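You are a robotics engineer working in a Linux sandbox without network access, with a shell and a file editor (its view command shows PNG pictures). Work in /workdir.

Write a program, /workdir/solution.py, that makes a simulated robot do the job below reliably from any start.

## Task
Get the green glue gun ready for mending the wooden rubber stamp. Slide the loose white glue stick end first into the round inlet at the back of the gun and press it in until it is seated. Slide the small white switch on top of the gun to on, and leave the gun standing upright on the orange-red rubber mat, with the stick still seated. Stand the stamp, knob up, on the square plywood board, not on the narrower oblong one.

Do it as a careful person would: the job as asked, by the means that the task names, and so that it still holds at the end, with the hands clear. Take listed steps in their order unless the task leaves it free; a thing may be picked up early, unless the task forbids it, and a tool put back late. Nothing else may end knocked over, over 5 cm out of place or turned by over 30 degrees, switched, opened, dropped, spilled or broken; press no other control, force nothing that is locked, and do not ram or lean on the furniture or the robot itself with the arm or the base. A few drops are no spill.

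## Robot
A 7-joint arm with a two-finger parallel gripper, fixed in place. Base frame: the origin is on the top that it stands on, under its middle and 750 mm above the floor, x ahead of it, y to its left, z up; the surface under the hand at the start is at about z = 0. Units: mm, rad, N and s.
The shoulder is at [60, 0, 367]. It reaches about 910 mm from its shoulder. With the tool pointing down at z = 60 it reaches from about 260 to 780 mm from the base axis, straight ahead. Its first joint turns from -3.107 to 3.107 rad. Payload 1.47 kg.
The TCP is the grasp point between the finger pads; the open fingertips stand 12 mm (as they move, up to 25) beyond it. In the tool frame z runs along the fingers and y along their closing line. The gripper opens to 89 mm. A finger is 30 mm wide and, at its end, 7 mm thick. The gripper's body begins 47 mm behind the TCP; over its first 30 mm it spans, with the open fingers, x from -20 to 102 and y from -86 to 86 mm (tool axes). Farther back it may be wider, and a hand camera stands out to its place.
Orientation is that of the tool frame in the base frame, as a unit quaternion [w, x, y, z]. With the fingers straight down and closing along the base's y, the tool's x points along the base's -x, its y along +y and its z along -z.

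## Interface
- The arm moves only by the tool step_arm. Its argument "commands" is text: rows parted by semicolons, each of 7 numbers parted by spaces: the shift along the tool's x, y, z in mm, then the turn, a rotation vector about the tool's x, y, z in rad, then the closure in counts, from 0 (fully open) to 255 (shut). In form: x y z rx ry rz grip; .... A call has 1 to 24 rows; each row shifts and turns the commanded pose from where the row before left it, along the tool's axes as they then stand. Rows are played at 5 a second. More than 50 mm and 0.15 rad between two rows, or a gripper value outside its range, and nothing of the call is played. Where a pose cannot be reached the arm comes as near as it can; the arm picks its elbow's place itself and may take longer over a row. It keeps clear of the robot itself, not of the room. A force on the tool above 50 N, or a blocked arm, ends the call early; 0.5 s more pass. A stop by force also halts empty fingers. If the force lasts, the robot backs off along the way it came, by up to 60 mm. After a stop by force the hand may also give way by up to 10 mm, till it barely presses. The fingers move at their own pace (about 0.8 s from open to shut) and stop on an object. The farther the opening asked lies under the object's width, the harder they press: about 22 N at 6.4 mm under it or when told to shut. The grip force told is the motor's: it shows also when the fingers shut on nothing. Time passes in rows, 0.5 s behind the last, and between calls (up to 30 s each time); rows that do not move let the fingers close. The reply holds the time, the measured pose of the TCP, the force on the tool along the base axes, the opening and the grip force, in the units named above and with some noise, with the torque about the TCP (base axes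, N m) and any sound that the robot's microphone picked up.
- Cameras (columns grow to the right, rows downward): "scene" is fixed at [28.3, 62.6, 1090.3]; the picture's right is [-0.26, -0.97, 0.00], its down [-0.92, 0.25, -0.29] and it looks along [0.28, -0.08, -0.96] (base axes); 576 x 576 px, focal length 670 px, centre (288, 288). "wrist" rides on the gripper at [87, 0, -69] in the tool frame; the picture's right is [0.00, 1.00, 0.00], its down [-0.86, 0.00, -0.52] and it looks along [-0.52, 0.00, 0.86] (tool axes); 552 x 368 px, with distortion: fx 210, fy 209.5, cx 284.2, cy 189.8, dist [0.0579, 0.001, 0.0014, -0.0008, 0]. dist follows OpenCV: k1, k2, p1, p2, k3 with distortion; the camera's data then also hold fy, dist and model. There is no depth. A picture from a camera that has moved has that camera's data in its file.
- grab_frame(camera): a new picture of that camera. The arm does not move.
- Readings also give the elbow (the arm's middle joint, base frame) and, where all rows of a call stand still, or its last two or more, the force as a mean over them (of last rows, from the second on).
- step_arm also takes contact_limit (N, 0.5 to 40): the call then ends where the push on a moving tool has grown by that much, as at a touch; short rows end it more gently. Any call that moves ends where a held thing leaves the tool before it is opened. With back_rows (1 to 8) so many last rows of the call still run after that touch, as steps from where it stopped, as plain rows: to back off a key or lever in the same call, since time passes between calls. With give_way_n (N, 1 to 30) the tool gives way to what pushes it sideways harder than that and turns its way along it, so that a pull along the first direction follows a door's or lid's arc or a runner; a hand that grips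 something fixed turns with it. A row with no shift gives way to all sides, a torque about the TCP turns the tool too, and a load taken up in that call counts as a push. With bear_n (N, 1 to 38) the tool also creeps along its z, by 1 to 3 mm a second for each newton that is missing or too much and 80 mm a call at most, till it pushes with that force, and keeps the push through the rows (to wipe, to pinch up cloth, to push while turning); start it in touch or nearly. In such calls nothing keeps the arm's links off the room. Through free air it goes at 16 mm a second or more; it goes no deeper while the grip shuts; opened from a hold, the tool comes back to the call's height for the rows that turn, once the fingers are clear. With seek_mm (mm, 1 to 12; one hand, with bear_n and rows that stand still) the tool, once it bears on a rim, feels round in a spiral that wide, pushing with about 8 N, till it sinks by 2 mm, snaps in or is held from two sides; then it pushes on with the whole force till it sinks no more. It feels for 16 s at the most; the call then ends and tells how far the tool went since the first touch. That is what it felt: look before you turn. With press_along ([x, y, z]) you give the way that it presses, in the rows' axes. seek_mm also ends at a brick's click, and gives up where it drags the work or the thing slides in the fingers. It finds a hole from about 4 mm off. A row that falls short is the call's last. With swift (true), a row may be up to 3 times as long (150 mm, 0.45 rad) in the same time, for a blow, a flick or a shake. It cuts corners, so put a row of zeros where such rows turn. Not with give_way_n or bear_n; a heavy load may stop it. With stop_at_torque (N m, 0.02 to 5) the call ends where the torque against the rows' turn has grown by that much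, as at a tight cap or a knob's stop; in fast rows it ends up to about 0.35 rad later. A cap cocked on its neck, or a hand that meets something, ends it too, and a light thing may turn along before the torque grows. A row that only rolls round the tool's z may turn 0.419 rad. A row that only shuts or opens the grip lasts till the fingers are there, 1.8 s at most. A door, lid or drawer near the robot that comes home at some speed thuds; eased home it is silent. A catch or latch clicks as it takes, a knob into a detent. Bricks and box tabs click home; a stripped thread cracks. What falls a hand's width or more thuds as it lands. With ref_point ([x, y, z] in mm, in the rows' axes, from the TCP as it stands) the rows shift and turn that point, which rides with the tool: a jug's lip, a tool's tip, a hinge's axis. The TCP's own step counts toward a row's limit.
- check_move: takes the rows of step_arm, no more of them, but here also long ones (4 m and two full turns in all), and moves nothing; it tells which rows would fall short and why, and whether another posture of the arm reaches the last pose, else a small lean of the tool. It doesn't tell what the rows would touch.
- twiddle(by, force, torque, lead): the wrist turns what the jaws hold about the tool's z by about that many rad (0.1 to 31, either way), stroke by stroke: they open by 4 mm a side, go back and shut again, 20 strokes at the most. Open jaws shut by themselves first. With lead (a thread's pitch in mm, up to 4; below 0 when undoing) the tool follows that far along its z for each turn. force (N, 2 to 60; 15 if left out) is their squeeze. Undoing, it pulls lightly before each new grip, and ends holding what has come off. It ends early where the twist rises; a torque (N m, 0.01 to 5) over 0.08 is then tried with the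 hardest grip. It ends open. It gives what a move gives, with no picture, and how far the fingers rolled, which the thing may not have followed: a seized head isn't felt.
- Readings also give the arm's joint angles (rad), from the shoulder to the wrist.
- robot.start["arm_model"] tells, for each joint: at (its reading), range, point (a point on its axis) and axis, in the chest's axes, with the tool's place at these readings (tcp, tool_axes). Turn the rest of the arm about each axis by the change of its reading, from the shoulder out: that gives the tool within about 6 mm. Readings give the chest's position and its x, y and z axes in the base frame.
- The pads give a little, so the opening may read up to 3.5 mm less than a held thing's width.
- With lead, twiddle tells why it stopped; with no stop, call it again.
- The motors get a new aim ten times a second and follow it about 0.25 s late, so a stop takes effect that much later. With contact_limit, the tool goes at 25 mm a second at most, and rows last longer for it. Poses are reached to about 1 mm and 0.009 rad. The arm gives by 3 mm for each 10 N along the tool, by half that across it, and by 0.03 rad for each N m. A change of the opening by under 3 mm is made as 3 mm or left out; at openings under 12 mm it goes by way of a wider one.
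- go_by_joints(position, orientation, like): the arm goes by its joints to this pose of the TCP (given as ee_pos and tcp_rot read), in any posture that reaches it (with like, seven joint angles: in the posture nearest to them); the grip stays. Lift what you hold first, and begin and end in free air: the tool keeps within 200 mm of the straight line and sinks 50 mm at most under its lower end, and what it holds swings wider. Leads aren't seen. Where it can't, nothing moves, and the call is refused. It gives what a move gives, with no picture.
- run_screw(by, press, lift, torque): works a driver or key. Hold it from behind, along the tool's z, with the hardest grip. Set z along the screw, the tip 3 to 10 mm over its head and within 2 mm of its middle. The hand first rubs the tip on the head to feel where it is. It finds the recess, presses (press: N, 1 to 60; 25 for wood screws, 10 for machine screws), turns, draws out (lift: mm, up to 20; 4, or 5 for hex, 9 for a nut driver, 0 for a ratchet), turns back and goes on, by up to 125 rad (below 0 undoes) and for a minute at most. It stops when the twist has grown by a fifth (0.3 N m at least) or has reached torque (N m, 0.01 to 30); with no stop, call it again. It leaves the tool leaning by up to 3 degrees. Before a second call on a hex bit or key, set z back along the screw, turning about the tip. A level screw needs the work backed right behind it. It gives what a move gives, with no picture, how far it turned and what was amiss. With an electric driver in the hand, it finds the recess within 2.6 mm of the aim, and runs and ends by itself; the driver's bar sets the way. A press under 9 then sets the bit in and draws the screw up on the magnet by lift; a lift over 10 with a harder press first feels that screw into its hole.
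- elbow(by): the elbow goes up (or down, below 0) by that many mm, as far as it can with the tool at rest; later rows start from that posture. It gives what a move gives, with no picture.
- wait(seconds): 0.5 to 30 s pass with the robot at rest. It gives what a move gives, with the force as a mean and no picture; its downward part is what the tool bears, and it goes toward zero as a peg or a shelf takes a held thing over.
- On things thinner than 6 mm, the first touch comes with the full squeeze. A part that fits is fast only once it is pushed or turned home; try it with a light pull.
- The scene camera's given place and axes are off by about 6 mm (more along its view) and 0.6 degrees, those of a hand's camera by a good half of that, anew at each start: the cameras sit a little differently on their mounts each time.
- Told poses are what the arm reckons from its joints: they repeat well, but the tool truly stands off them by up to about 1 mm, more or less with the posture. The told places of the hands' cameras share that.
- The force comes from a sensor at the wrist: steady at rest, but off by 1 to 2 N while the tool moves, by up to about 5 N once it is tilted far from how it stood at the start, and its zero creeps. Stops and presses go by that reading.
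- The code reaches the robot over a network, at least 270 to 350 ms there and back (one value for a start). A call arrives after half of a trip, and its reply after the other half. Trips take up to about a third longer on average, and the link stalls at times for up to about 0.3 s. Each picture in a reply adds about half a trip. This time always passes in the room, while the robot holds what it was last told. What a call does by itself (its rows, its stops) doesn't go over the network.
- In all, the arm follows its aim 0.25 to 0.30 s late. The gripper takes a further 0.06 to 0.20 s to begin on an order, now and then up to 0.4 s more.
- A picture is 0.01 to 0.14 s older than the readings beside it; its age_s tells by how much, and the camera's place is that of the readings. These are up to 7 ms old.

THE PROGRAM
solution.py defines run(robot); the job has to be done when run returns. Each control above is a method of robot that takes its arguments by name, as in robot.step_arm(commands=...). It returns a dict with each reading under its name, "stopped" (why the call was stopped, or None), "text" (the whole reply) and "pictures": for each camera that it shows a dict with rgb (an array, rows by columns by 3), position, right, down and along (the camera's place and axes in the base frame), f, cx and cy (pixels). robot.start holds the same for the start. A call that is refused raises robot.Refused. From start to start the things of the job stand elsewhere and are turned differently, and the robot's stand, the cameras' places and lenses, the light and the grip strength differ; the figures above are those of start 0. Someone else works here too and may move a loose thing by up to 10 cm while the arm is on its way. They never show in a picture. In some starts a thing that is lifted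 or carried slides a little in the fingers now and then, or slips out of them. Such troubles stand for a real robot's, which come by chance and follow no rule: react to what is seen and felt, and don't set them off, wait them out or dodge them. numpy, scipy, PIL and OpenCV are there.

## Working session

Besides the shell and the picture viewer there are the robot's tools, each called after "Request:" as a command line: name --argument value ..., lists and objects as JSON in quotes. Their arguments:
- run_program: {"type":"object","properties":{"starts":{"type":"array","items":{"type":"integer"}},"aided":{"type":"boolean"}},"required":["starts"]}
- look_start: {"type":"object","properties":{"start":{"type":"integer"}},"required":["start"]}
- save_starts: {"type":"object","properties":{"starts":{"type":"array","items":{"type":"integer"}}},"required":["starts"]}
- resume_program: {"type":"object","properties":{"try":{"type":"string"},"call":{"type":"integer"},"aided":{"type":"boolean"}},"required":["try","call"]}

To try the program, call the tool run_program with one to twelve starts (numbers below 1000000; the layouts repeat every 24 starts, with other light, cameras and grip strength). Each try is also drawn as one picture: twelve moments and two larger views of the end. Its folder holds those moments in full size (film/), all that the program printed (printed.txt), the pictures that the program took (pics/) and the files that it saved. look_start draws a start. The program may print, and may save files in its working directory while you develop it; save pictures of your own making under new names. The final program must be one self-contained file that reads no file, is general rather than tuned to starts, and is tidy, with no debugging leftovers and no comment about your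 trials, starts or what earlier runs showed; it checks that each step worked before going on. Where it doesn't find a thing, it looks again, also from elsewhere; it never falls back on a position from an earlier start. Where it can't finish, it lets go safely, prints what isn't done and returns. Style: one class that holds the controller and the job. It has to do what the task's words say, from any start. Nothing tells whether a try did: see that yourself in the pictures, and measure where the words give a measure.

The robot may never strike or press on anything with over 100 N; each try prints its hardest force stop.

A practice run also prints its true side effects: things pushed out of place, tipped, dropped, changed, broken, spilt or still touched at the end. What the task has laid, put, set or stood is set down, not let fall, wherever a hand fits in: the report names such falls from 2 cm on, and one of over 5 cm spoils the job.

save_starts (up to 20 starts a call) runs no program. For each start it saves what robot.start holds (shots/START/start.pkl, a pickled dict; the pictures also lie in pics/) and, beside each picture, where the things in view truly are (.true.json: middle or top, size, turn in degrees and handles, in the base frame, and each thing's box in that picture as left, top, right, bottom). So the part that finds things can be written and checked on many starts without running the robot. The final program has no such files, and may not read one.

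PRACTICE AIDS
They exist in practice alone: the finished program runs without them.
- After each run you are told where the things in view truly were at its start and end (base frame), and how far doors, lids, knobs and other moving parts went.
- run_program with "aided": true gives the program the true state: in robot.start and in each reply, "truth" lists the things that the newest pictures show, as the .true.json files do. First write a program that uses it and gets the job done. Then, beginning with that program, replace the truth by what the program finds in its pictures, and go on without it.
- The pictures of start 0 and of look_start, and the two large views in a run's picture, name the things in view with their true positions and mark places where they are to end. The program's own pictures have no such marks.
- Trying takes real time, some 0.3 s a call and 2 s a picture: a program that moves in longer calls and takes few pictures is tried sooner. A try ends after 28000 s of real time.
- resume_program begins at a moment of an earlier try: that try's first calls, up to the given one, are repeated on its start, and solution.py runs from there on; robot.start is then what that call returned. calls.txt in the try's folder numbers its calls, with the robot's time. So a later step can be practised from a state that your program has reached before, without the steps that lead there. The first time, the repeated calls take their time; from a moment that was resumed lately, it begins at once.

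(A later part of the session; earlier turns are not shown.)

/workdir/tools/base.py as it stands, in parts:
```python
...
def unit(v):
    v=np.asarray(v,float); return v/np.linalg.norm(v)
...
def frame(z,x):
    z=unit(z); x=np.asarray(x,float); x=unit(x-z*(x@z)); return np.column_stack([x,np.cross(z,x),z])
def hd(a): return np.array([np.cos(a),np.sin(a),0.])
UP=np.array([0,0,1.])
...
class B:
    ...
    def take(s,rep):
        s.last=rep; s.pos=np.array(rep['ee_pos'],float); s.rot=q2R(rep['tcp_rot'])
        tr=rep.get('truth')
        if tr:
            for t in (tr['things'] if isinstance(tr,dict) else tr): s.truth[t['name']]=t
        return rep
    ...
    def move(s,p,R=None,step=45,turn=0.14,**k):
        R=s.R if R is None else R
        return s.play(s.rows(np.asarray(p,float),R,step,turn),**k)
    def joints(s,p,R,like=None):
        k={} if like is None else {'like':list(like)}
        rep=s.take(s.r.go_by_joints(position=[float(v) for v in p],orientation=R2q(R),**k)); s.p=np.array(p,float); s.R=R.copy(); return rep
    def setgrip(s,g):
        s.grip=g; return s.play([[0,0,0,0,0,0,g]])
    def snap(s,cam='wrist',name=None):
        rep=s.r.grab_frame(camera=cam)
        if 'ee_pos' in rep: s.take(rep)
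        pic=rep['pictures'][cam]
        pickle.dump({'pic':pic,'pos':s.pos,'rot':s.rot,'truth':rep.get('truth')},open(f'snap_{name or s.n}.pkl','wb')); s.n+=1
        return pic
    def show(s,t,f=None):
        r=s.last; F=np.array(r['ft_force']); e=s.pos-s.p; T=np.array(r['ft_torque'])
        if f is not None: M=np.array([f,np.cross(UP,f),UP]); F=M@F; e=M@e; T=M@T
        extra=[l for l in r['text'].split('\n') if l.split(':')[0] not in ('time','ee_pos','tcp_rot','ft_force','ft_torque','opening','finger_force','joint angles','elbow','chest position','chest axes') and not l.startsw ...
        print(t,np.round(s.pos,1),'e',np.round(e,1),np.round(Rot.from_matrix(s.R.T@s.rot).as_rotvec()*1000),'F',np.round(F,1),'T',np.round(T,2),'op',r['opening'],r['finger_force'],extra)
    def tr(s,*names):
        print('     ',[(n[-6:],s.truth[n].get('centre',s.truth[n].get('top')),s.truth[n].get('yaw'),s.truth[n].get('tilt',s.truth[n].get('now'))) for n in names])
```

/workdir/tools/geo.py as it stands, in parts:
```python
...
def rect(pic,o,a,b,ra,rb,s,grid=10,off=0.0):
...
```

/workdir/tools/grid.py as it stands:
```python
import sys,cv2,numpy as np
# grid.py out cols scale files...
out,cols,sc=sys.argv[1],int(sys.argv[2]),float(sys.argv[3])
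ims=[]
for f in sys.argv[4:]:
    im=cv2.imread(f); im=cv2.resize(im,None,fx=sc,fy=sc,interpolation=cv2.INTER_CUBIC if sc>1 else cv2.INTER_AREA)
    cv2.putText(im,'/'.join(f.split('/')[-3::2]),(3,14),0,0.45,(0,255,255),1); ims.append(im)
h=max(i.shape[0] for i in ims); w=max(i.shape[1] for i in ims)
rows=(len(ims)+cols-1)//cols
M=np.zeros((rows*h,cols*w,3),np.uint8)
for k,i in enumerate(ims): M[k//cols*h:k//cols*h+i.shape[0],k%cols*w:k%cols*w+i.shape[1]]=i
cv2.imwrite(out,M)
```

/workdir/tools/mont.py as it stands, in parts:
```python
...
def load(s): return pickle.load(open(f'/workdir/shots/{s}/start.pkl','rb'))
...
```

```bash
cd /workdir; python3 - <<'E'
import sys,json; sys.path.insert(0,'tools')
from geo import *
ims=[]
for s in (1,4,11,13,16,21):
    pic=pickle.load(open(f'shots/{s}/start.pkl','rb'))['pictures']['scene']
    im=rect(pic,np.array([0,0,100.]),np.array([1,0,0.]),np.array([0,1,0.]),(-290,290),(-290,290),1,grid=50)
    ims.append(im)
cv2.imwrite('tmp/a.png',np.vstack([np.hstack(ims[:3]),np.hstack(ims[3:])]))
for s in range(24):
    d=pickle.load(open(f'shots/{s}/start.pkl','rb')); print(s,d['ee_pos'],np.round(d['tcp_rot'],2),np.round(d['joint angles'],1),d['chest position'],d['pictures']['scene']['position'],d['pictures']['scene']['f'])
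E
```

```text
0 [417.4, 12.1, 377.1] [0. 0. 1. 0.] [ 1.4 -0.9 -0.9  2.2 -0.7  1.5 -2.5] [0.1, 0.2, 367.1] [  28.3   62.6 1090.3] 670.2
1 [379.6, 241.3, 443.2] [0. 0. 1. 0.] [ 0.8 -0.3 -0.1  2.  -0.   1.4 -2.5] [0.0, -0.0, 367.1] [ 450.4  256.2 1455.9] 791.3
2 [322.0, -332.6, 447.3] [ 0. -0.  1.  0.] [-0.8 -0.2 -0.1  1.9 -0.   1.4  2.3] [-0.0, -0.0, 367.0] [ 356.1 -180.3 1109.2] 622.1
3 [208.1, -377.8, 419.1] [0. 0. 1. 0.] [-1.3 -0.3  0.1  2.   0.   1.4  1.9] [-0.2, 0.2, 366.9] [ 382.7   -8.1 1048.6] 605.9
4 [482.1, -112.7, 371.5] [-0.  0.  1.  0.] [-1.  -0.2  0.7  2.1  0.1  1.2  2.8] [0.1, 0.0, 366.9] [ 195.5  239.5 1498.1] 791.3
5 [178.5, -366.7, 376.7] [0. 0. 1. 0.] [-1.4 -0.3  0.1  2.2  0.   1.2  1.9] [-0.0, -0.1, 367.1] [ 246.4 -162.  1060.5] 751.1
6 [185.7, -401.1, 384.2] [0. 0. 1. 0.] [-1.4 -0.2  0.1  2.1  0.   1.3  1.9] [-0.1, 0.1, 367.3] [ 316.3 -438.5 1513.6] 791.3
7 [375.0, -271.4, 398.1] [0. 0. 1. 0.] [-0.8 -0.2  0.1  2.1  0.   1.3  2.4] [0.1, 0.1, 367.2] [ 254.1 -106.5 1146.5] 657.9
8 [361.5, -288.7, 446.6] [0. 0. 1. 0.] [-0.8 -0.2  0.1  1.9  0.   1.4  2.4] [-0.1, 0.1, 366.9] [ 175.7 -154.6 1467.8] 714.9
9 [360.9, -310.2, 436.5] [ 0. -0.  1.  0.] [-0.8 -0.2  0.   1.9  0.   1.4  2.3] [-0.0, 0.2, 367.0] [ 544.3    4.3 1444.2] 791.3
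10 [461.7, 16.4, 437.6] [ 0.  0.  1. -0.] [ 1.4 -0.7 -1.   2.  -0.6  1.6 -2.6] [-0.0, 0.1, 367.1] [ 156.4   79.  1103.4] 703.2
11 [177.7, 464.4, 384.9] [ 0. -0.  1.  0.] [ 1.2  0.   0.1  1.9 -0.   1.3 -1.8] [0.0, -0.1, 367.0] [ 609.9 -195.7 1470.2] 768.1
12 [260.1, -263.8, 428.5] [0. 0. 1. 0.] [-1.  -0.5  0.1  2.2  0.   1.4  2.2] [-0.0, -0.2, 367.0] [ 257.2  187.9 1248.9] 569.5
13 [377.7, 103.6, 445.3] [ 0. -0.  1. -0.] [ 1.2 -0.6 -0.6  2.1 -0.4  1.5 -2.5] [0.0, 0.1, 367.0] [ 454.2 -312.2  994.6] 738.4
14 [379.8, 375.2, 423.6] [0. 0. 1. 0.] [ 0.7  0.   0.1  1.7 -0.   1.4 -2.3] [-0.0, 0.0, 367.2] [ 467.2  -11.  1087. ] 682.9
15 [390.5, 26.4, 470.9] [0. 0. 1. 0.] [ 1.5 -0.9 -0.8  2.  -0.6  1.8 -2.4] [0.1, -0.2, 366.9] [ 479.5 -367.4 1113.7] 594.2
16 [387.5, 179.6, 424.2] [0. 0. 1. 0.] [ 1.1 -0.4 -0.5  2.1 -0.2  1.4 -2.4] [-0.1, -0.0, 366.8] [ 490.9 -375.3 1376.8] 791.3
17 [441.6, -139.7, 391.0] [ 0.  0.  1. -0.] [-0.8 -0.3  0.4  2.1  0.1  1.3  2.7] [-0.1, -0.1, 367.1] [ 372.1 -135.2 1521.3] 791.3
18 [335.5, 318.8, 457.1] [0. 0. 1. 0.] [ 0.7 -0.2  0.1  1.9  0.   1.5 -2.3] [-0.0, -0.1, 367.1] [ 262.6 -210.1 1155.9] 695.3
19 [196.8, 325.6, 468.7] [0. 0. 1. 0.] [ 1.  -0.4  0.1  2.   0.   1.5 -2. ] [-0.1, 0.1, 367.1] [ 348.6  -66.9 1152. ] 643.8
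20 [385.6, -209.3, 442.1] [ 0. -0.  1.  0.] [-0.8 -0.3  0.2  2.   0.1  1.4  2.5] [-0.0, 0.1, 367.1] [ 130.8 -427.7  994.9] 743.1
21 [139.4, -422.6, 426.9] [0. 0. 1. 0.] [-1.4 -0.2  0.   1.9  0.   1.4  1.7] [0.2, 0.1, 366.9] [ 470.7 -238.8 1156.7] 692.7
22 [356.3, -105.6, 404.0] [0. 0. 1. 0.] [-0.6 -0.6  0.2  2.3  0.1  1.4  2.7] [-0.1, -0.1, 367.0] [ 169.1  298.3 1072.9] 731.2
23 [393.5, 87.8, 447.0] [-0.  0.  1.  0.] [ 1.3 -0.7 -0.7  2.1 -0.4  1.6 -2.5] [-0.0, 0.0, 367.0] [ 430.8 -367.5 1038.8] 672.1
```

View /workdir/tmp/a.png

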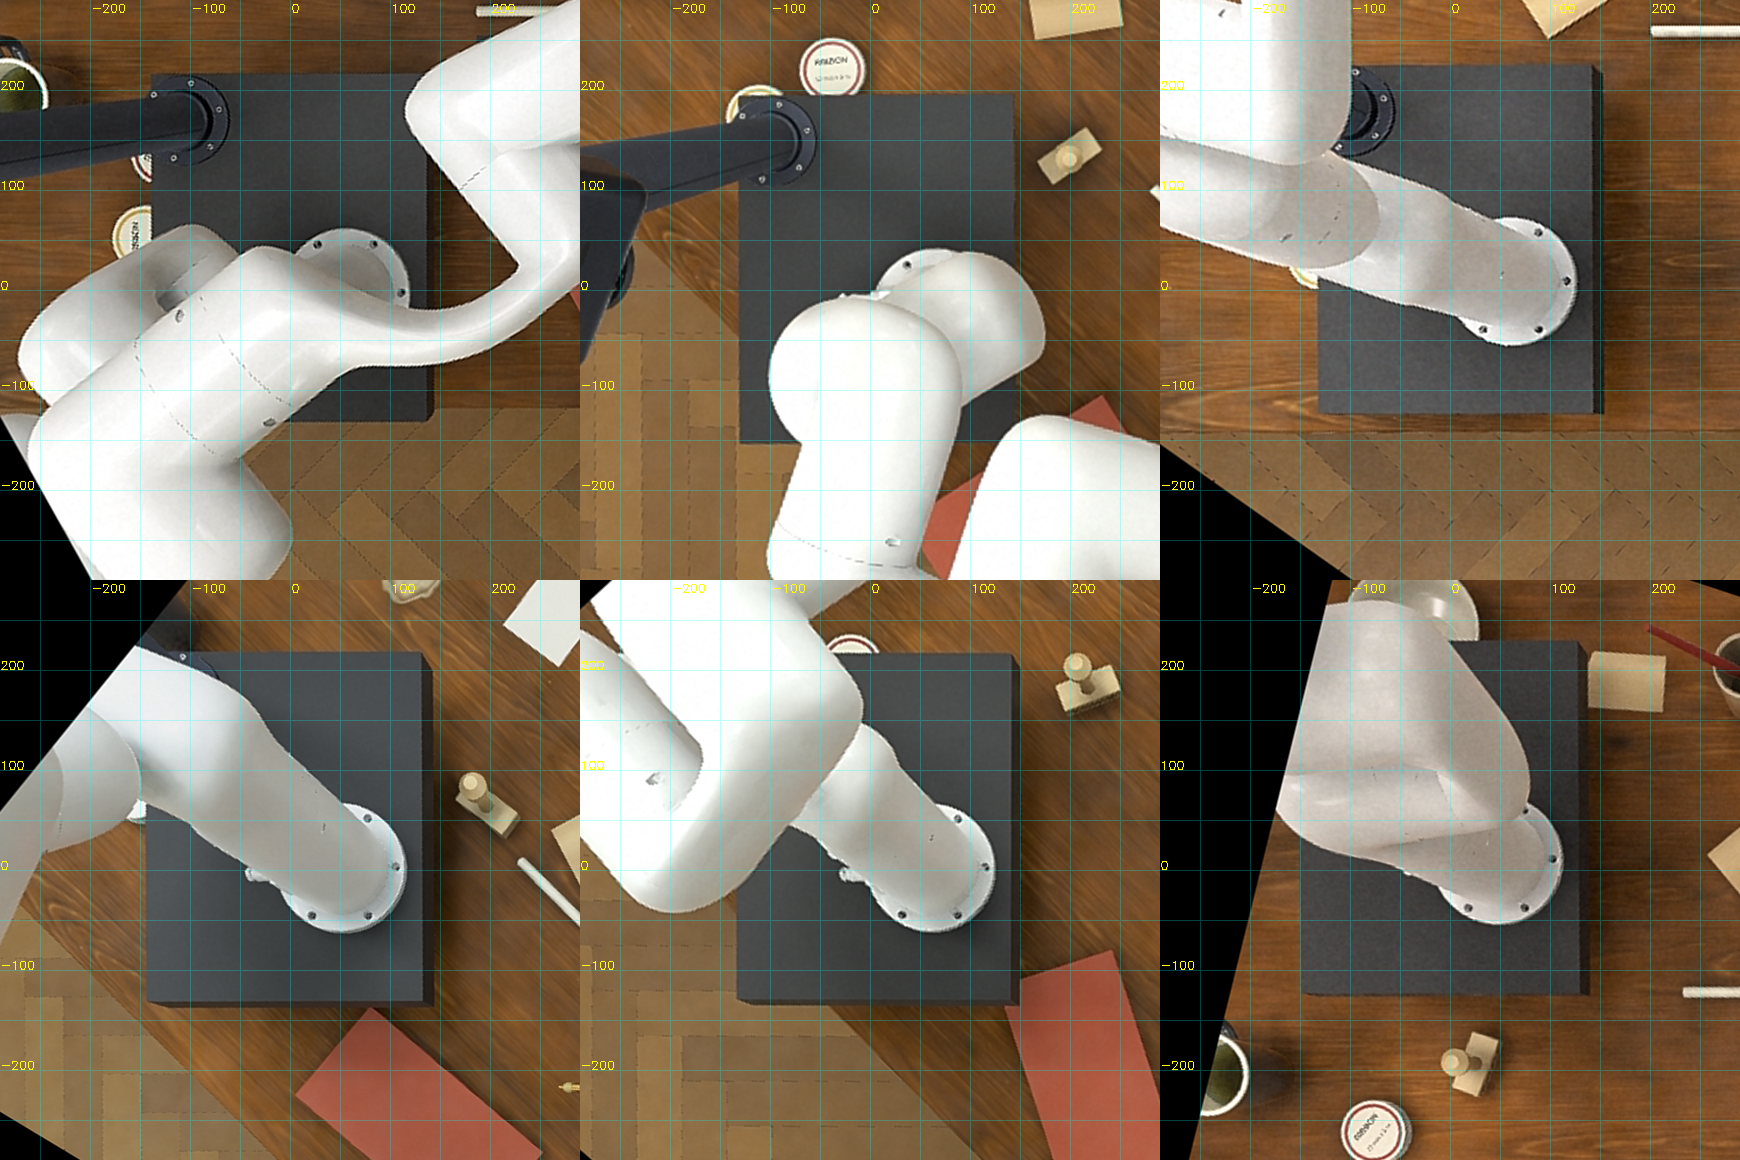

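```bash
cd /workdir; cat > tools/exp2.py <<'E'
def run(robot):
    b=B(robot)
    g=b.truth['glue gun']; c=np.array(g['centre']); f=hd(np.radians(g['yaw'])); l=np.cross(UP,f)
    inlet=np.array(b.truth['glue gun inlet']['top'])
    st=b.truth['hot melt stick']; sc=np.array(st['centre']); sd=hd(np.radians(st['yaw']+90))
    if sd@f<0: sd=-sd
    R=frame(-UP,sd); gp=sc-35*sd
    b.joints([*gp[:2],200],R)
    b.setgrip(170)
    b.move([*gp[:2],80]); b.move([*gp[:2],26.5]); b.setgrip(255)
    b.move([*gp[:2],200])
    R=frame(-UP,f)
    def at(d,dz=0): 
        p=inlet-f*(60+85-d); p[2]=95+26.5-5.5+dz; return p
    def st(t):
        b.show(t,f); b.snap(); b.tr('glue gun','hot melt stick','glue gun inlet')
    b.move(at(-30,85),R)
    b.move(at(-10),R); st('front')
    b.move(at(55),R,step=5); st('in')
    b.move(at(175),R,step=6); st('slid')
    b.move(at(230),R,step=2.5,contact_limit=4); st('touch')
    for i in range(8):
        b.move(b.p+f*0.8); st('press')
        if np.linalg.norm(b.last['ft_force'])>25: break
    b.move(b.p-f*20,step=2); st('pull')
E
cat tools/base.py tools/exp2.py > solution.py
```

```text
(no output)
```

Request:
run_program --starts '[22]' --aided true

```text
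start 22: the program ran to its end; ended at 49 s after 33 calls; force stops 0; side effects: melt stick is still touched; picture: runs/008_start22/film.png
truly, at the start (base frame, mm): hot melt stick middle [354.0, 42.0, 5.0], turned -135.0 degrees; glue gun inlet top [372.0, -109.0, 95.0], turned -19.0 degrees; glue gun switch middle [406.0, -120.0, 117.0], slid to 0.0 (shut 0.0, open 9.0); rubber stamp middle [190.0, 47.0, 38.0], turned -26.0 degrees; plywood coaster blank middle [277.0, 165.0, 3.0], turned 61.0 degrees; glue gun middle [354.0, -103.0, 56.0], turned 162.0 degrees; iron rest top [226.0, -281.0, 6.0], turned -39.0 degrees; glue drip tile middle [539.0, -27.0, 3.0], turned 49.0 degrees
truly, at the end (base frame, mm): hot melt stick middle [296.0, -85.0, 95.0], turned -109.0 degrees; glue gun inlet top [249.0, -68.0, 95.0], turned 152.0 degrees; glue gun switch middle [283.0, -81.0, 117.0], slid to 0.0 (shut 0.0, open 9.0); rubber stamp middle [190.0, 47.0, 38.0], turned -26.0 degrees; plywood coaster blank middle [277.0, 165.0, 3.0], turned 61.0 degrees; glue gun middle [231.0, -62.0, 56.0], turned 160.0 degrees; iron rest top [226.0, -281.0, 6.0], turned -39.0 degrees; silicone iron rest middle [226.0, -281.0, 3.0], turned -39.0 degrees; glue drip tile middle [539.0, -27.0, 3.0], turned 49.0 degrees; craft dryer middle [700.0, 35.0, 27.0], turned 45.0 degrees; brush pot middle [601.0, 247.0, 40.0], turned 45.0 degrees
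truly, parts that move: glue gun switch slides from 0 (shut) to 9 (open) mm: 0 at the start, 0 to 0 on the way, 0 at the end; dryer switch slides from 0 (shut) to 9 (open) mm: 0 at the start, 0 to 0 on the way, 0 at the end
0.4 21.9 []
      [('ue gun', [219.0, -58.0, 57.0], 160.0, 1), (' stick', [284.0, -81.0, 96.0], -109.0, 90), (' inlet', [236.0, -64.0, 96.0], 139.0, None)]
press [317.6 -92.  116.6] e [-0.8  0.4  0. ] [-2.  0.  2.] F [-3.3  0.7 -0.4] T [ 0.    0.09 -0.03] op 10.4 21.8 []
      [('ue gun', [219.0, -58.0, 57.0], 159.0, 1), (' stick', [284.0, -81.0, 96.0], -110.0, 90), (' inlet', [236.0, -64.0, 96.0], 149.0, None)]
press [317.6 -91.9 116.7] e [-1.6  0.3  0.1] [-2.  0.  2.] F [-3.3  0.7 -0.3] T [ 0.01  0.07 -0.02] op 10.4 21.8 []
      [('ue gun', [219.0, -58.0, 57.0], 159.0, 1), (' stick', [284.0, -81.0, 96.0], -110.0, 90), (' inlet', [236.0, -64.0, 96.0], 148.0, None)]
press [317.2 -92.  116.7] e [-2.   0.5  0.1] [-2.  0.  4.] F [-4.7  0.6  0.7] T [-0.    0.04 -0.06] op 10.4 21.6 []
      [('ue gun', [219.0, -58.0, 57.0], 159.0, 1), (' stick', [283.0, -81.0, 96.0], -110.0, 90), (' inlet', [236.0, -64.0, 96.0], 158.0, None)]
press [317.1 -91.7 117.2] e [-2.7  0.3  0.6] [-1. -4.  2.] F [-5.6  0.8 -0.7] T [ 0.01  0.18 -0.01] op 10.4 21.8 []
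      [('ue gun', [219.0, -58.0, 57.0], 159.0, 1), (' stick', [283.0, -81.0, 96.0], -111.0, 89), (' inlet', [236.0, -64.0, 96.0], 148.0, None)]
press [317.  -91.9 117.2] e [-3.4  0.5  0.6] [-1. -4.  4.] F [-7.3  1.1 -0.1] T [-0.02  0.14 -0.04] op 10.4 21.9 []
      [('ue gun', [218.0, -58.0, 57.0], 159.0, 1), (' stick', [283.0, -81.0, 96.0], -111.0, 89), (' inlet', [236.0, -64.0, 96.0], 152.0, None)]
press [316.6 -92.  117.6] e [-3.9  0.7  1. ] [-1. -8.  4.] F [-9.4  0.7 -0.4] T [ 0.02  0.21 -0.05] op 10.4 22.0 []
      [('ue gun', [218.0, -58.0, 57.0], 159.0, 1), (' stick', [283.0, -81.0, 96.0], -112.0, 89), (' inlet', [236.0, -64.0, 96.0], 151.0, None)]
press [316.6 -91.9 117.7] e [-4.6  0.6  1.1] [-1. -8.  4.] F [-9.3  0.8 -0.3] T [ 0.02  0.21 -0.04] op 10.4 21.7 []
      [('ue gun', [218.0, -58.0, 57.0], 159.0, 1), (' stick', [283.0, -81.0, 96.0], -112.0, 89), (' inlet', [236.0, -64.0, 96.0], 150.0, None)]
press [316.2 -92.4 118.1] e [-5.2  1.2  1.5] [ -0. -14.   6.] F [-10.9   0.5  -1.4] T [ 0.01  0.28 -0.1 ] op 10.8 21.7 []
      [('ue gun', [218.0, -59.0, 57.0], 159.0, 1), (' stick', [282.0, -81.0, 97.0], -112.0, 89), (' inlet', [235.0, -65.0, 96.0], 138.0, None)]
pull [330.4 -95.5 116.3] e [ 0.3 -0.2 -0.3] [-1.  4.  0.] F [-0.7 -0.  -0.1] T [ 0.04 -0.05 -0.02] op 10.4 22.0 []
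      [('ue gun', [231.0, -62.0, 56.0], 160.0, 0), (' stick', [296.0, -85.0, 95.0], -109.0, 90), (' inlet', [249.0, -68.0, 95.0], 89.0, None)]
```

```bash
cd /workdir; R=$(ls -d runs/* | tail -1); cut -c1-200 $R/printed.txt | head -12
```

```text
front [ 519.3 -157.5  116.5] e [-0.1  0.6  0.5] [-0. -2. -1.] F [-0.1 -0.1 -0.3] T [ 0.02 -0.    0.  ] op 10.4 21.4 []
      [('ue gun', [354.0, -103.0, 56.0], 162.0, 0), (' stick', [485.0, -146.0, 96.0], -109.0, 90), (' inlet', [372.0, -109.0, 95.0], -19.0, None)]
in [ 458.6 -137.5  116.2] e [-1.2  0.3  0.2] [-0. -2. -1.] F [-0.  -0.2 -0.2] T [ 0.04 -0.01  0.  ] op 10.4 21.6 []
      [('ue gun', [354.0, -103.0, 56.0], 162.0, 0), (' stick', [425.0, -126.0, 95.0], -109.0, 90), (' inlet', [372.0, -109.0, 95.0], -19.0, None)]
slid [ 345.1 -100.4  116.3] e [-1.8  0.1  0.3] [-1. -4. -1.] F [-2.5  0.9  0.2] T [ 0.04  0.03 -0.01] op 10.4 22.0 []
      [('ue gun', [246.0, -67.0, 57.0], 160.0, 1), (' stick', [311.0, -89.0, 95.0], -109.0, 90), (' inlet', [264.0, -73.0, 96.0], 158.0, None)]
STOP stopped in row 14: the force on the tool changed by as much as was asked; the commanded po
touch [317.7 -91.6 116.6] e [0. 0. 0.] [0. 0. 0.] F [-2.2  1.  -0.3] T [0.   0.05 0.  ] op 10.4 21.9 []
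      [('ue gun', [219.0, -58.0, 57.0], 160.0, 1), (' stick', [284.0, -81.0, 96.0], -109.0, 90), (' inlet', [236.0, -64.0, 96.0], 139.0, None)]
press [317.6 -92.  116.6] e [-0.8  0.4  0. ] [-2.  0.  2.] F [-3.3  0.7 -0.4] T [ 0.    0.09 -0.03] op 10.4 21.8 []
      [('ue gun', [219.0, -58.0, 57.0], 159.0, 1), (' stick', [284.0, -81.0, 96.0], -110.0, 90), (' inlet', [236.0, -64.0, 96.0], 149.0, None)]
press [317.6 -91.9 116.7] e [-1.6  0.3  0.1] [-2.  0.  2.] F [-3.3  0.7 -0.3] T [ 0.01  0.07 -0.02] op 10.4 21.8 []
```

```bash
cd /workdir; cat runs/008_start22/calls.txt | tr '\n' ';'; cat > tools/exp3.py <<'E'
def run(robot):
    b=B(robot); b.grip=255; f=b.R[:,0].copy()
    def st(t):
        b.show(t,f); b.snap(); b.tr('glue gun','hot melt stick','glue gun inlet')
        print('  dist',np.linalg.norm(np.array(b.truth['hot melt stick']['centre'])-b.truth['glue gun inlet']['top']))
    b.move(b.p-f*1.5,step=1); 
    b.setgrip(190); b.move(b.p-f*1.5,step=1); st('open'); b.setgrip(255)
    b.move(b.p-f*25,step=2); st('pull')
E
cat tools/base.py tools/exp3.py > solution.py
```

```text
1 6.3 s go_by_joints;2 8.0 s step_arm;3 9.6 s step_arm;4 10.8 s step_arm;5 12.3 s step_arm;6 13.9 s step_arm;7 16.2 s step_arm;8 17.6 s step_arm;9 18.0 s grab_frame;10 21.8 s step_arm;11 22.1 s grab_frame;12 27.3 s step_arm;13 27.6 s grab_frame;14 32.2 s step_arm;15 32.5 s grab_frame;16 33.8 s step_arm;17 34.1 s grab_frame;18 35.3 s step_arm;19 35.6 s grab_frame;20 36.8 s step_arm;21 37.1 s grab_frame;22 38.4 s step_arm;23 38.7 s grab_frame;24 39.9 s step_arm;25 40.3 s grab_frame;26 41.5 s step_arm;27 41.8 s grab_frame;28 43.1 s step_arm;29 43.4 s grab_frame;30 44.6 s step_arm;31 44.9 s grab_frame;32 47.9 s step_arm;33 48.2 s grab_frame;
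```

Request:
resume_program --try "runs/008_start22" --call 33 --aided true

```text
start 22: the program ran to its end; ended at 58 s after 7 calls; force stops 0; side effects: melt stick is still touched; picture: runs/009_start22/film.png
truly, at the start (base frame, mm): hot melt stick middle [354.0, 42.0, 5.0], turned -135.0 degrees; glue gun inlet top [372.0, -109.0, 95.0], turned -19.0 degrees; glue gun switch middle [406.0, -120.0, 117.0], slid to 0.0 (shut 0.0, open 9.0); rubber stamp middle [190.0, 47.0, 38.0], turned -26.0 degrees; plywood coaster blank middle [277.0, 165.0, 3.0], turned 61.0 degrees; glue gun middle [354.0, -103.0, 56.0], turned 162.0 degrees; iron rest top [226.0, -281.0, 6.0], turned -39.0 degrees; glue drip tile middle [539.0, -27.0, 3.0], turned 49.0 degrees
truly, at the end (base frame, mm): hot melt stick middle [329.0, -95.0, 94.0], turned -108.0 degrees; glue gun inlet top [266.0, -73.0, 95.0], turned 49.0 degrees; glue gun switch middle [300.0, -86.0, 117.0], slid to 0.0 (shut 0.0, open 9.0); rubber stamp middle [190.0, 47.0, 38.0], turned -26.0 degrees; plywood coaster blank middle [277.0, 165.0, 3.0], turned 61.0 degrees; glue gun middle [248.0, -67.0, 56.0], turned 159.0 degrees; iron rest top [226.0, -281.0, 6.0], turned -39.0 degrees; glue drip tile middle [539.0, -27.0, 3.0], turned 49.0 degrees; silicone iron rest middle [226.0, -281.0, 3.0], turned -39.0 degrees; craft dryer middle [700.0, 35.0, 27.0], turned 45.0 degrees; brush pot middle [601.0, 247.0, 40.0], turned 45.0 degrees
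truly, parts that move: glue gun switch slides from 0 (shut) to 9 (open) mm: 0 at the start, 0 to 0 on the way, 0 at the end; dryer switch slides from 0 (shut) to 9 (open) mm: 0 at the start, 0 to 0 on the way, 0 at the end
open [333.3 -96.3 116. ] e [ 0.  -0.2 -0.1] [0. 0. 0.] F [-0.3 -0.2 -0.1] T [ 0.02 -0.03  0.  ] op 22.8 0.1 []
      [('ue gun', [238.0, -65.0, 56.0], 157.0, 0), (' stick', [302.0, -91.0, 94.0], -111.0, 90), (' inlet', [256.0, -72.0, 95.0], 19.0, None)]
  dist 49.77951385861457
pull [ 357.3 -104.2  115.9] e [-0.2 -0.1 -0.2] [0. 0. 0.] F [-0.1 -0.1  0.2] T [ 0.02 -0.    0.  ] op 10.4 21.3 []
      [('ue gun', [248.0, -67.0, 56.0], 159.0, 0), (' stick', [329.0, -95.0, 94.0], -108.0, 90), (' inlet', [266.0, -73.0, 95.0], 49.0, None)]
  dist 66.73829485385434
```

Request:
resume_program --try "runs/008_start22" --call 13 --aided true

```text
start 22: the program ran to its end; ended at 38 s after 7 calls; force stops 0; side effects: melt stick is still touched; picture: runs/010_start22/film.png
truly, at the start (base frame, mm): hot melt stick middle [354.0, 42.0, 5.0], turned -135.0 degrees; glue gun inlet top [372.0, -109.0, 95.0], turned -19.0 degrees; glue gun switch middle [406.0, -120.0, 117.0], slid to 0.0 (shut 0.0, open 9.0); rubber stamp middle [190.0, 47.0, 38.0], turned -26.0 degrees; plywood coaster blank middle [277.0, 165.0, 3.0], turned 61.0 degrees; glue gun middle [354.0, -103.0, 56.0], turned 162.0 degrees; iron rest top [226.0, -281.0, 6.0], turned -39.0 degrees; glue drip tile middle [539.0, -27.0, 3.0], turned 49.0 degrees
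truly, at the end (base frame, mm): hot melt stick middle [351.0, -102.0, 94.0], turned -108.0 degrees; glue gun inlet top [293.0, -82.0, 95.0], turned 46.0 degrees; glue gun switch middle [326.0, -95.0, 117.0], slid to 0.0 (shut 0.0, open 9.0); rubber stamp middle [190.0, 47.0, 38.0], turned -26.0 degrees; plywood coaster blank middle [277.0, 165.0, 3.0], turned 61.0 degrees; glue gun middle [275.0, -75.0, 56.0], turned 159.0 degrees; iron rest top [226.0, -281.0, 6.0], turned -39.0 degrees; glue drip tile middle [539.0, -27.0, 3.0], turned 49.0 degrees; silicone iron rest middle [226.0, -281.0, 3.0], turned -39.0 degrees; craft dryer middle [700.0, 35.0, 27.0], turned 45.0 degrees; brush pot middle [601.0, 247.0, 40.0], turned 45.0 degrees
truly, parts that move: glue gun switch slides from 0 (shut) to 9 (open) mm: 0 at the start, 0 to 0 on the way, 0 at the end; dryer switch slides from 0 (shut) to 9 (open) mm: 0 at the start, 0 to 0 on the way, 0 at the end
open [ 347.3 -101.4  115.8] e [ 0.6  0.5 -0.3] [0. 2. 2.] F [-0.1 -0.3 -0.2] T [ 0.07 -0.01  0.  ] op 22.8 0.1 []
      [('ue gun', [261.0, -71.0, 56.0], 156.0, 0), (' stick', [324.0, -98.0, 94.0], -111.0, 90), (' inlet', [278.0, -78.0, 95.0], 63.0, None)]
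  dist 50.16971197844373
pull [ 371.8 -109.1  116.1] e [-0.   0.3 -0.1] [0. 2. 2.] F [ 0.  -0.1  0.1] T [0.01 0.   0.01] op 10.8 21.5 []
      [('ue gun', [275.0, -75.0, 56.0], 159.0, 0), (' stick', [351.0, -103.0, 94.0], -108.0, 90), (' inlet', [293.0, -82.0, 95.0], 46.0, None)]
  dist 61.69278726074872
```

```bash
cd /workdir; cat > tools/exp3.py <<'E'
def run(robot):
    b=B(robot); b.grip=255; f=unit(b.R[:,0]*[1,1,0])
    def st(t):
        b.show(t,f); b.snap()
        print('  dist',np.linalg.norm(np.array(b.truth['hot melt stick']['centre'])-b.truth['glue gun inlet']['top']),b.truth['glue gun']['centre'])
    for i in range(7):
        b.move(b.p+f*2-UP*0.8,step=1); st('press')
        if np.linalg.norm(b.last['ft_force'])>32: break
    b.move(b.p-f*15+UP*4,step=1); st('back')
    b.setgrip(190); b.move(b.p-f*1.5,step=1); st('open'); b.setgrip(255)
    b.move(b.p-f*45,step=2); st('pull'); b.snap('scene')
E
cat tools/base.py tools/exp3.py > solution.py
```

```text
(no output)
```

Request:
resume_program --try "runs/008_start22" --call 31 --aided true

```text
start 22: the program ran to its end; ended at 75 s after 23 calls; force stops 0; side effects: glue gun is still touched; melt stick is still touched; picture: runs/011_start22/film.png
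truly, at the start (base frame, mm): hot melt stick middle [354.0, 42.0, 5.0], turned -135.0 degrees; glue gun inlet top [372.0, -109.0, 95.0], turned -19.0 degrees; glue gun switch middle [406.0, -120.0, 117.0], slid to 0.0 (shut 0.0, open 9.0); rubber stamp middle [190.0, 47.0, 38.0], turned -26.0 degrees; plywood coaster blank middle [277.0, 165.0, 3.0], turned 61.0 degrees; glue gun middle [354.0, -103.0, 56.0], turned 162.0 degrees; iron rest top [226.0, -281.0, 6.0], turned -39.0 degrees; glue drip tile middle [539.0, -27.0, 3.0], turned 49.0 degrees
truly, at the end (base frame, mm): hot melt stick middle [336.0, -102.0, 94.0], turned -106.0 degrees; glue gun inlet top [288.0, -86.0, 95.0], turned 68.0 degrees; glue gun switch middle [322.0, -98.0, 117.0], slid to 0.0 (shut 0.0, open 9.0); rubber stamp middle [190.0, 47.0, 38.0], turned -26.0 degrees; plywood coaster blank middle [277.0, 165.0, 3.0], turned 61.0 degrees; glue gun middle [270.0, -80.0, 56.0], turned 160.0 degrees; iron rest top [226.0, -281.0, 6.0], turned -39.0 degrees; glue drip tile middle [539.0, -27.0, 3.0], turned 49.0 degrees; silicone iron rest middle [226.0, -281.0, 3.0], turned -39.0 degrees; craft dryer middle [700.0, 35.0, 27.0], turned 45.0 degrees; brush pot middle [601.0, 247.0, 40.0], turned 45.0 degrees
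truly, parts that move: glue gun switch slides from 0 (shut) to 9 (open) mm: 0 at the start, 0 to 0 on the way, 0 at the end
press [316.1 -92.3 118. ] e [-1.9  0.3  0.6] [0. 0. 0.] F [-12.9   0.7   1.1] T [ 0.01  0.16 -0.11] op 10.8 21.7 []
  dist 49.98999899979995 [218.0, -59.0, 57.0]
press [315.1 -92.7 118. ] e [-3.   0.9  1.4] [-1. -6.  2.] F [-16.1   0.4   0.7] T [ 0.02  0.28 -0.13] op 10.8 22.3 []
  dist 49.9799959983992 [217.0, -59.0, 57.0]
press [314.7 -92.7 118. ] e [-4.7  1.1  2.2] [-1. -8.  2.] F [-19.1   0.4   1.6] T [ 0.05  0.28 -0.13] op 10.8 22.3 []
  dist 49.9799959983992 [217.0, -59.0, 57.0]
press [314.2 -92.8 117.3] e [-6.2  1.3  2.3] [ -2. -12.   2.] F [-20.6   0.2   2.1] T [ 0.04  0.29 -0.13] op 10.8 22.1 []
  dist 49.9799959983992 [217.0, -59.0, 57.0]
press [312.8 -92.4 116.3] e [-6.8  1.4  2.1] [ -3. -16.   2.] F [-22.9   0.5   1. ] T [ 0.04  0.39 -0.13] op 10.8 22.0 []
  dist 49.98999899979995 [216.0, -59.0, 57.0]
press [310.9 -91.6 115.5] e [-6.7  1.2  2.1] [ -1. -16.   2.] F [-22.7   0.9   0.8] T [ 0.05  0.4  -0.12] op 10.8 21.8 []
  dist 49.98999899979995 [216.0, -58.0, 57.0]
press [309.  -91.6 114.8] e [-6.9  1.8  2.2] [ -1. -16.   4.] F [-23.   -0.3   1.7] T [ 0.03  0.43 -0.18] op 10.8 21.7 []
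  dist 49.98999899979995 [216.0, -59.0, 57.0]
back [311.8 -90.2 113.3] e [ 5.9 -0.4 -3.3] [-0. 10. -2.] F [-3.6  0.1 -1.5] T [ 0.02  0.15 -0.08] op 10.8 22.0 []
  dist 49.98999899979995 [218.0, -58.0, 56.0]
open [312.5 -90.1 113.3] e [ 6.7 -0.7 -3.3] [ 3. 18. -2.] F [-0.3 -0.1  0.1] T [ 0.03 -0.01  0.  ] op 22.4 0.2 []
  dist 49.77951385861457 [228.0, -61.0, 56.0]
pull [ 356.8 -103.6  113.5] e [ 5.4 -1.8 -3.1] [ 3. 20. -4.] F [ 0.2 -0.3 -0.4] T [0.01 0.01 0.02] op 18.3 22.1 []
  dist 50.60632371551998 [270.0, -80.0, 56.0]
```

```bash
cd /workdir; R=$(ls -d runs/* | tail -1); ls $R/film; python3 tools/grid.py tmp/a.png 2 1 runs/008_start22/film/00* runs/008_start22/film/09*
```

```text
00_27s.png
01_33s.png
02_38s.png
03_45s.png
04_51s.png
05_56s.png
06_56s.png
07_63s.png
08_68s.png
09_74s.png
10_74s.png
11_75s.png
```

View /workdir/tmp/a.png

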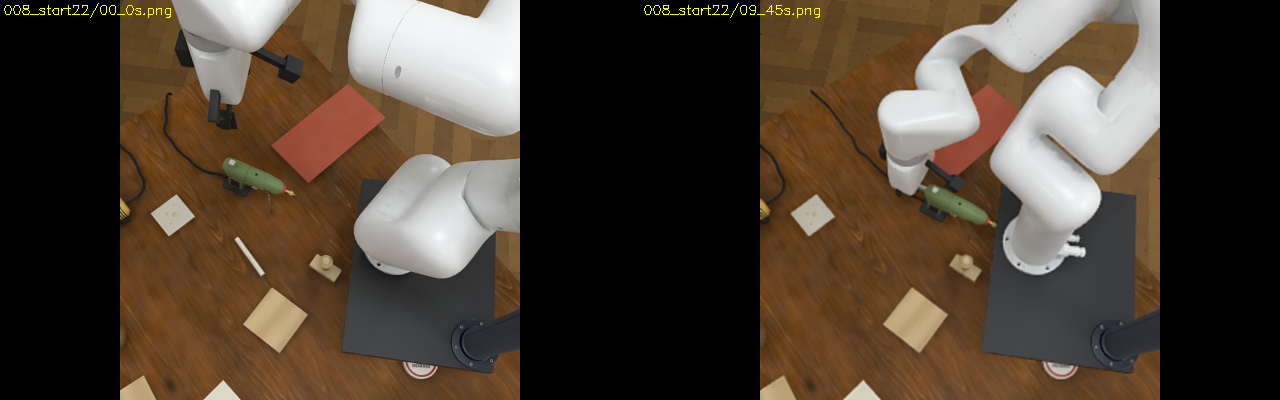

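```bash
cd /workdir; tail -8 runs/011_start22/calls.txt | tr '\n' ';'; cat > tools/exp3.py <<'E'
def run(robot):
    b=B(robot); b.grip=190; f=unit(b.R[:,0]*[1,1,0])
    def st(t):
        b.show(t,f); b.snap()
        print('  dist',np.linalg.norm(np.array(b.truth['hot melt stick']['centre'])-b.truth['glue gun inlet']['top']),b.truth['glue gun']['centre'])
    b.setgrip(140); b.move(b.p-f*30+UP*2,step=10); st('open')
    for i in range(3):
        b.take(robot.wait(seconds=5)); st('wait')
    f=hd(np.radians(b.truth['glue gun']['yaw'])); p=np.array(b.truth['hot melt stick']['centre'])-f*40; p[2]=115.5
    b.move(p,frame(-UP,f),step=5); b.setgrip(255); st('grip')
    b.move(b.p-f*25,step=2); st('pull')
E
cat tools/base.py tools/exp3.py > solution.py
```

```text
47 63.3 s grab_frame;48 64.9 s step_arm;49 66.1 s step_arm;50 66.5 s grab_frame;51 68.1 s step_arm;52 73.5 s step_arm;53 73.8 s grab_frame;54 74.3 s grab_frame;
```

Request:
resume_program --try "runs/011_start22" --call 50 --aided true

```text
start 22: the program ran to its end; ended at 97 s after 14 calls; force stops 0; side effects: melt stick is still touched; picture: runs/012_start22/film.png
truly, at the start (base frame, mm): hot melt stick middle [354.0, 42.0, 5.0], turned -135.0 degrees; glue gun inlet top [372.0, -109.0, 95.0], turned -19.0 degrees; glue gun switch middle [406.0, -120.0, 117.0], slid to 0.0 (shut 0.0, open 9.0); rubber stamp middle [190.0, 47.0, 38.0], turned -26.0 degrees; plywood coaster blank middle [277.0, 165.0, 3.0], turned 61.0 degrees; glue gun middle [354.0, -103.0, 56.0], turned 162.0 degrees; iron rest top [226.0, -281.0, 6.0], turned -39.0 degrees; glue drip tile middle [539.0, -27.0, 3.0], turned 49.0 degrees
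truly, at the end (base frame, mm): hot melt stick middle [324.0, -108.0, 94.0], turned -115.0 degrees; glue gun inlet top [256.0, -76.0, 95.0], turned 111.0 degrees; glue gun switch middle [288.0, -92.0, 117.0], slid to 0.0 (shut 0.0, open 9.0); rubber stamp middle [190.0, 47.0, 38.0], turned -26.0 degrees; plywood coaster blank middle [277.0, 165.0, 3.0], turned 61.0 degrees; glue gun middle [239.0, -68.0, 56.0], turned 154.0 degrees; iron rest top [226.0, -281.0, 6.0], turned -39.0 degrees; glue drip tile middle [539.0, -27.0, 3.0], turned 49.0 degrees; silicone iron rest middle [226.0, -281.0, 3.0], turned -39.0 degrees; dryer switch middle [682.0, 18.0, 58.0], slid to 0.0 (shut 0.0, open 9.0); craft dryer middle [700.0, 35.0, 27.0], turned 45.0 degrees
truly, parts that move: glue gun switch slides from 0 (shut) to 9 (open) mm: 0 at the start, 0 to 0 on the way, 0 at the end; dryer switch slides from 0 (shut) to 9 (open) mm: 0 at the start, 0 to 0 on the way, 0 at the end
open [340.9 -99.  114.8] e [ 0.4 -0.2 -0.6] [ 0.  2. -0.] F [-0.3 -0.2 -0.2] T [ 0.03 -0.05  0.  ] op 39.6 0.1 []
  dist 51.487862647424 [237.0, -68.0, 56.0]
wait [340.9 -99.1 114.9] e [ 0.3 -0.1 -0.5] [0. 0. 0.] F [-0.3 -0.2 -0.2] T [ 0.04 -0.05  0.  ] op 39.6 0.1 ['mean force: [0.37, 0.06, -0.21]']
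  dist 51.487862647424 [237.0, -68.0, 56.0]
wait [340.9 -99.1 114.9] e [ 0.3 -0.1 -0.5] [0. 0. 0.] F [-0.2 -0.3 -0.3] T [ 0.04 -0.03  0.  ] op 39.6 0.1 ['mean force: [0.35, 0.09, -0.21]']
  dist 51.487862647424 [237.0, -68.0, 56.0]
wait [340.9 -99.1 114.9] e [ 0.3 -0.1 -0.5] [0. 0. 0.] F [-0.3 -0.3 -0.2] T [ 0.05 -0.04  0.  ] op 39.6 0.1 ['mean force: [0.33, 0.15, -0.22]']
  dist 51.487862647424 [237.0, -68.0, 56.0]
grip [ 338.4 -114.2  114.7] e [-0.3 -0.5 -0.8] [ 2. -0. -6.] F [-0.2 -0.3 -0.1] T [ 0.05 -0.03  0.01] op 10.8 22.5 ['mean force: [0.31, 0.25, -0.04]']
  dist 51.487862647424 [237.0, -68.0, 56.0]
pull [ 360.7 -125.3  114.7] e [-0.2 -0.3 -0.8] [ 2.  1. -6.] F [-0.1 -0.2 -0.2] T [ 0.02 -0.    0.  ] op 10.4 21.6 []
  dist 75.15982969645421 [239.0, -68.0, 56.0]
```

```bash
cd /workdir
cat > tools/exp2.py <<'E'
def run(robot):
    b=B(robot)
    def gun():
        g=b.truth['glue gun']; f=hd(np.radians(g['yaw'])); return np.array(g['centre']),f,np.cross(UP,f),np.array(b.truth['glue gun inlet']['top'])
    c,f,l,inlet=gun()
    st=b.truth['hot melt stick']; sc=np.array(st['centre']); sd=hd(np.radians(st['yaw']+90))
    if sd@f<0: sd=-sd
    R=frame(-UP,sd); gp=sc-35*sd
    b.joints([*gp[:2],200],R)
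    b.setgrip(170)
    b.move([*gp[:2],80]); b.move([*gp[:2],26.5]); b.setgrip(255); z0=b.pos[2]; b.snap(name='grip')
    b.move([*gp[:2],200])
    R=frame(-UP,f)
    def at(d,dz=0,dl=0): 
        p=inlet-f*(60+85-d)+l*dl; p[2]=95+z0-5.5+dz; return p
    b.move(at(-30,85),R)
    for dz,dl in [(0,0),(1,0),(-1,0),(1.5,0),(-1.5,0),(2,0),(-2,0),(2.5,0),(-2.5,0),(3.2,0),(-3.2,0),(0,1.5),(0,-1.5),(0,2.5),(0,-2.5)]:
        c,f,l,inlet=gun(); R=frame(-UP,f)
        b.move(at(-8,dz,dl),R); b.snap(); z=b.pos[2]
        b.move(at(6,dz,dl),R,step=2); F=b.last['ft_force']; b.snap()
        print(dz,dl,'z rel',round(b.pos[2]-z0+5.5,1),'F',np.round([F@f,F@l,F[2]],1),'gun moved',np.round([(gun()[0]-c)@f,(gun()[0]-c)@l],1),b.truth['hot melt stick']['centre'][2])
        b.move(at(-8,dz,dl),R,step=4); b.snap()
    c,f,l,inlet=gun(); R=frame(-UP,f)
    b.move(at(-8),R); b.move(at(62),R,step=4); b.setgrip(190); b.move(b.p+60*UP); b.snap()
    c,f,l,inlet=gun()
    sw=np.array(b.truth['glue gun switch']['centre']); b.setgrip(255)
    p=sw-f*(7+15+4); p[2]=114+24.5
    b.move(p+[0,0,30],frame(-UP,f)); b.move(p); b.snap()
    for i in range(9):
        b.move(b.p+f*2,step=1); b.show('sw',f); b.snap(); b.tr('glue gun','glue gun switch')
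    b.move(b.p-f*5); b.move(b.p+UP*60); b.snap()
E
cat tools/base.py tools/exp2.py > solution.py
```

```text
(no output)
```

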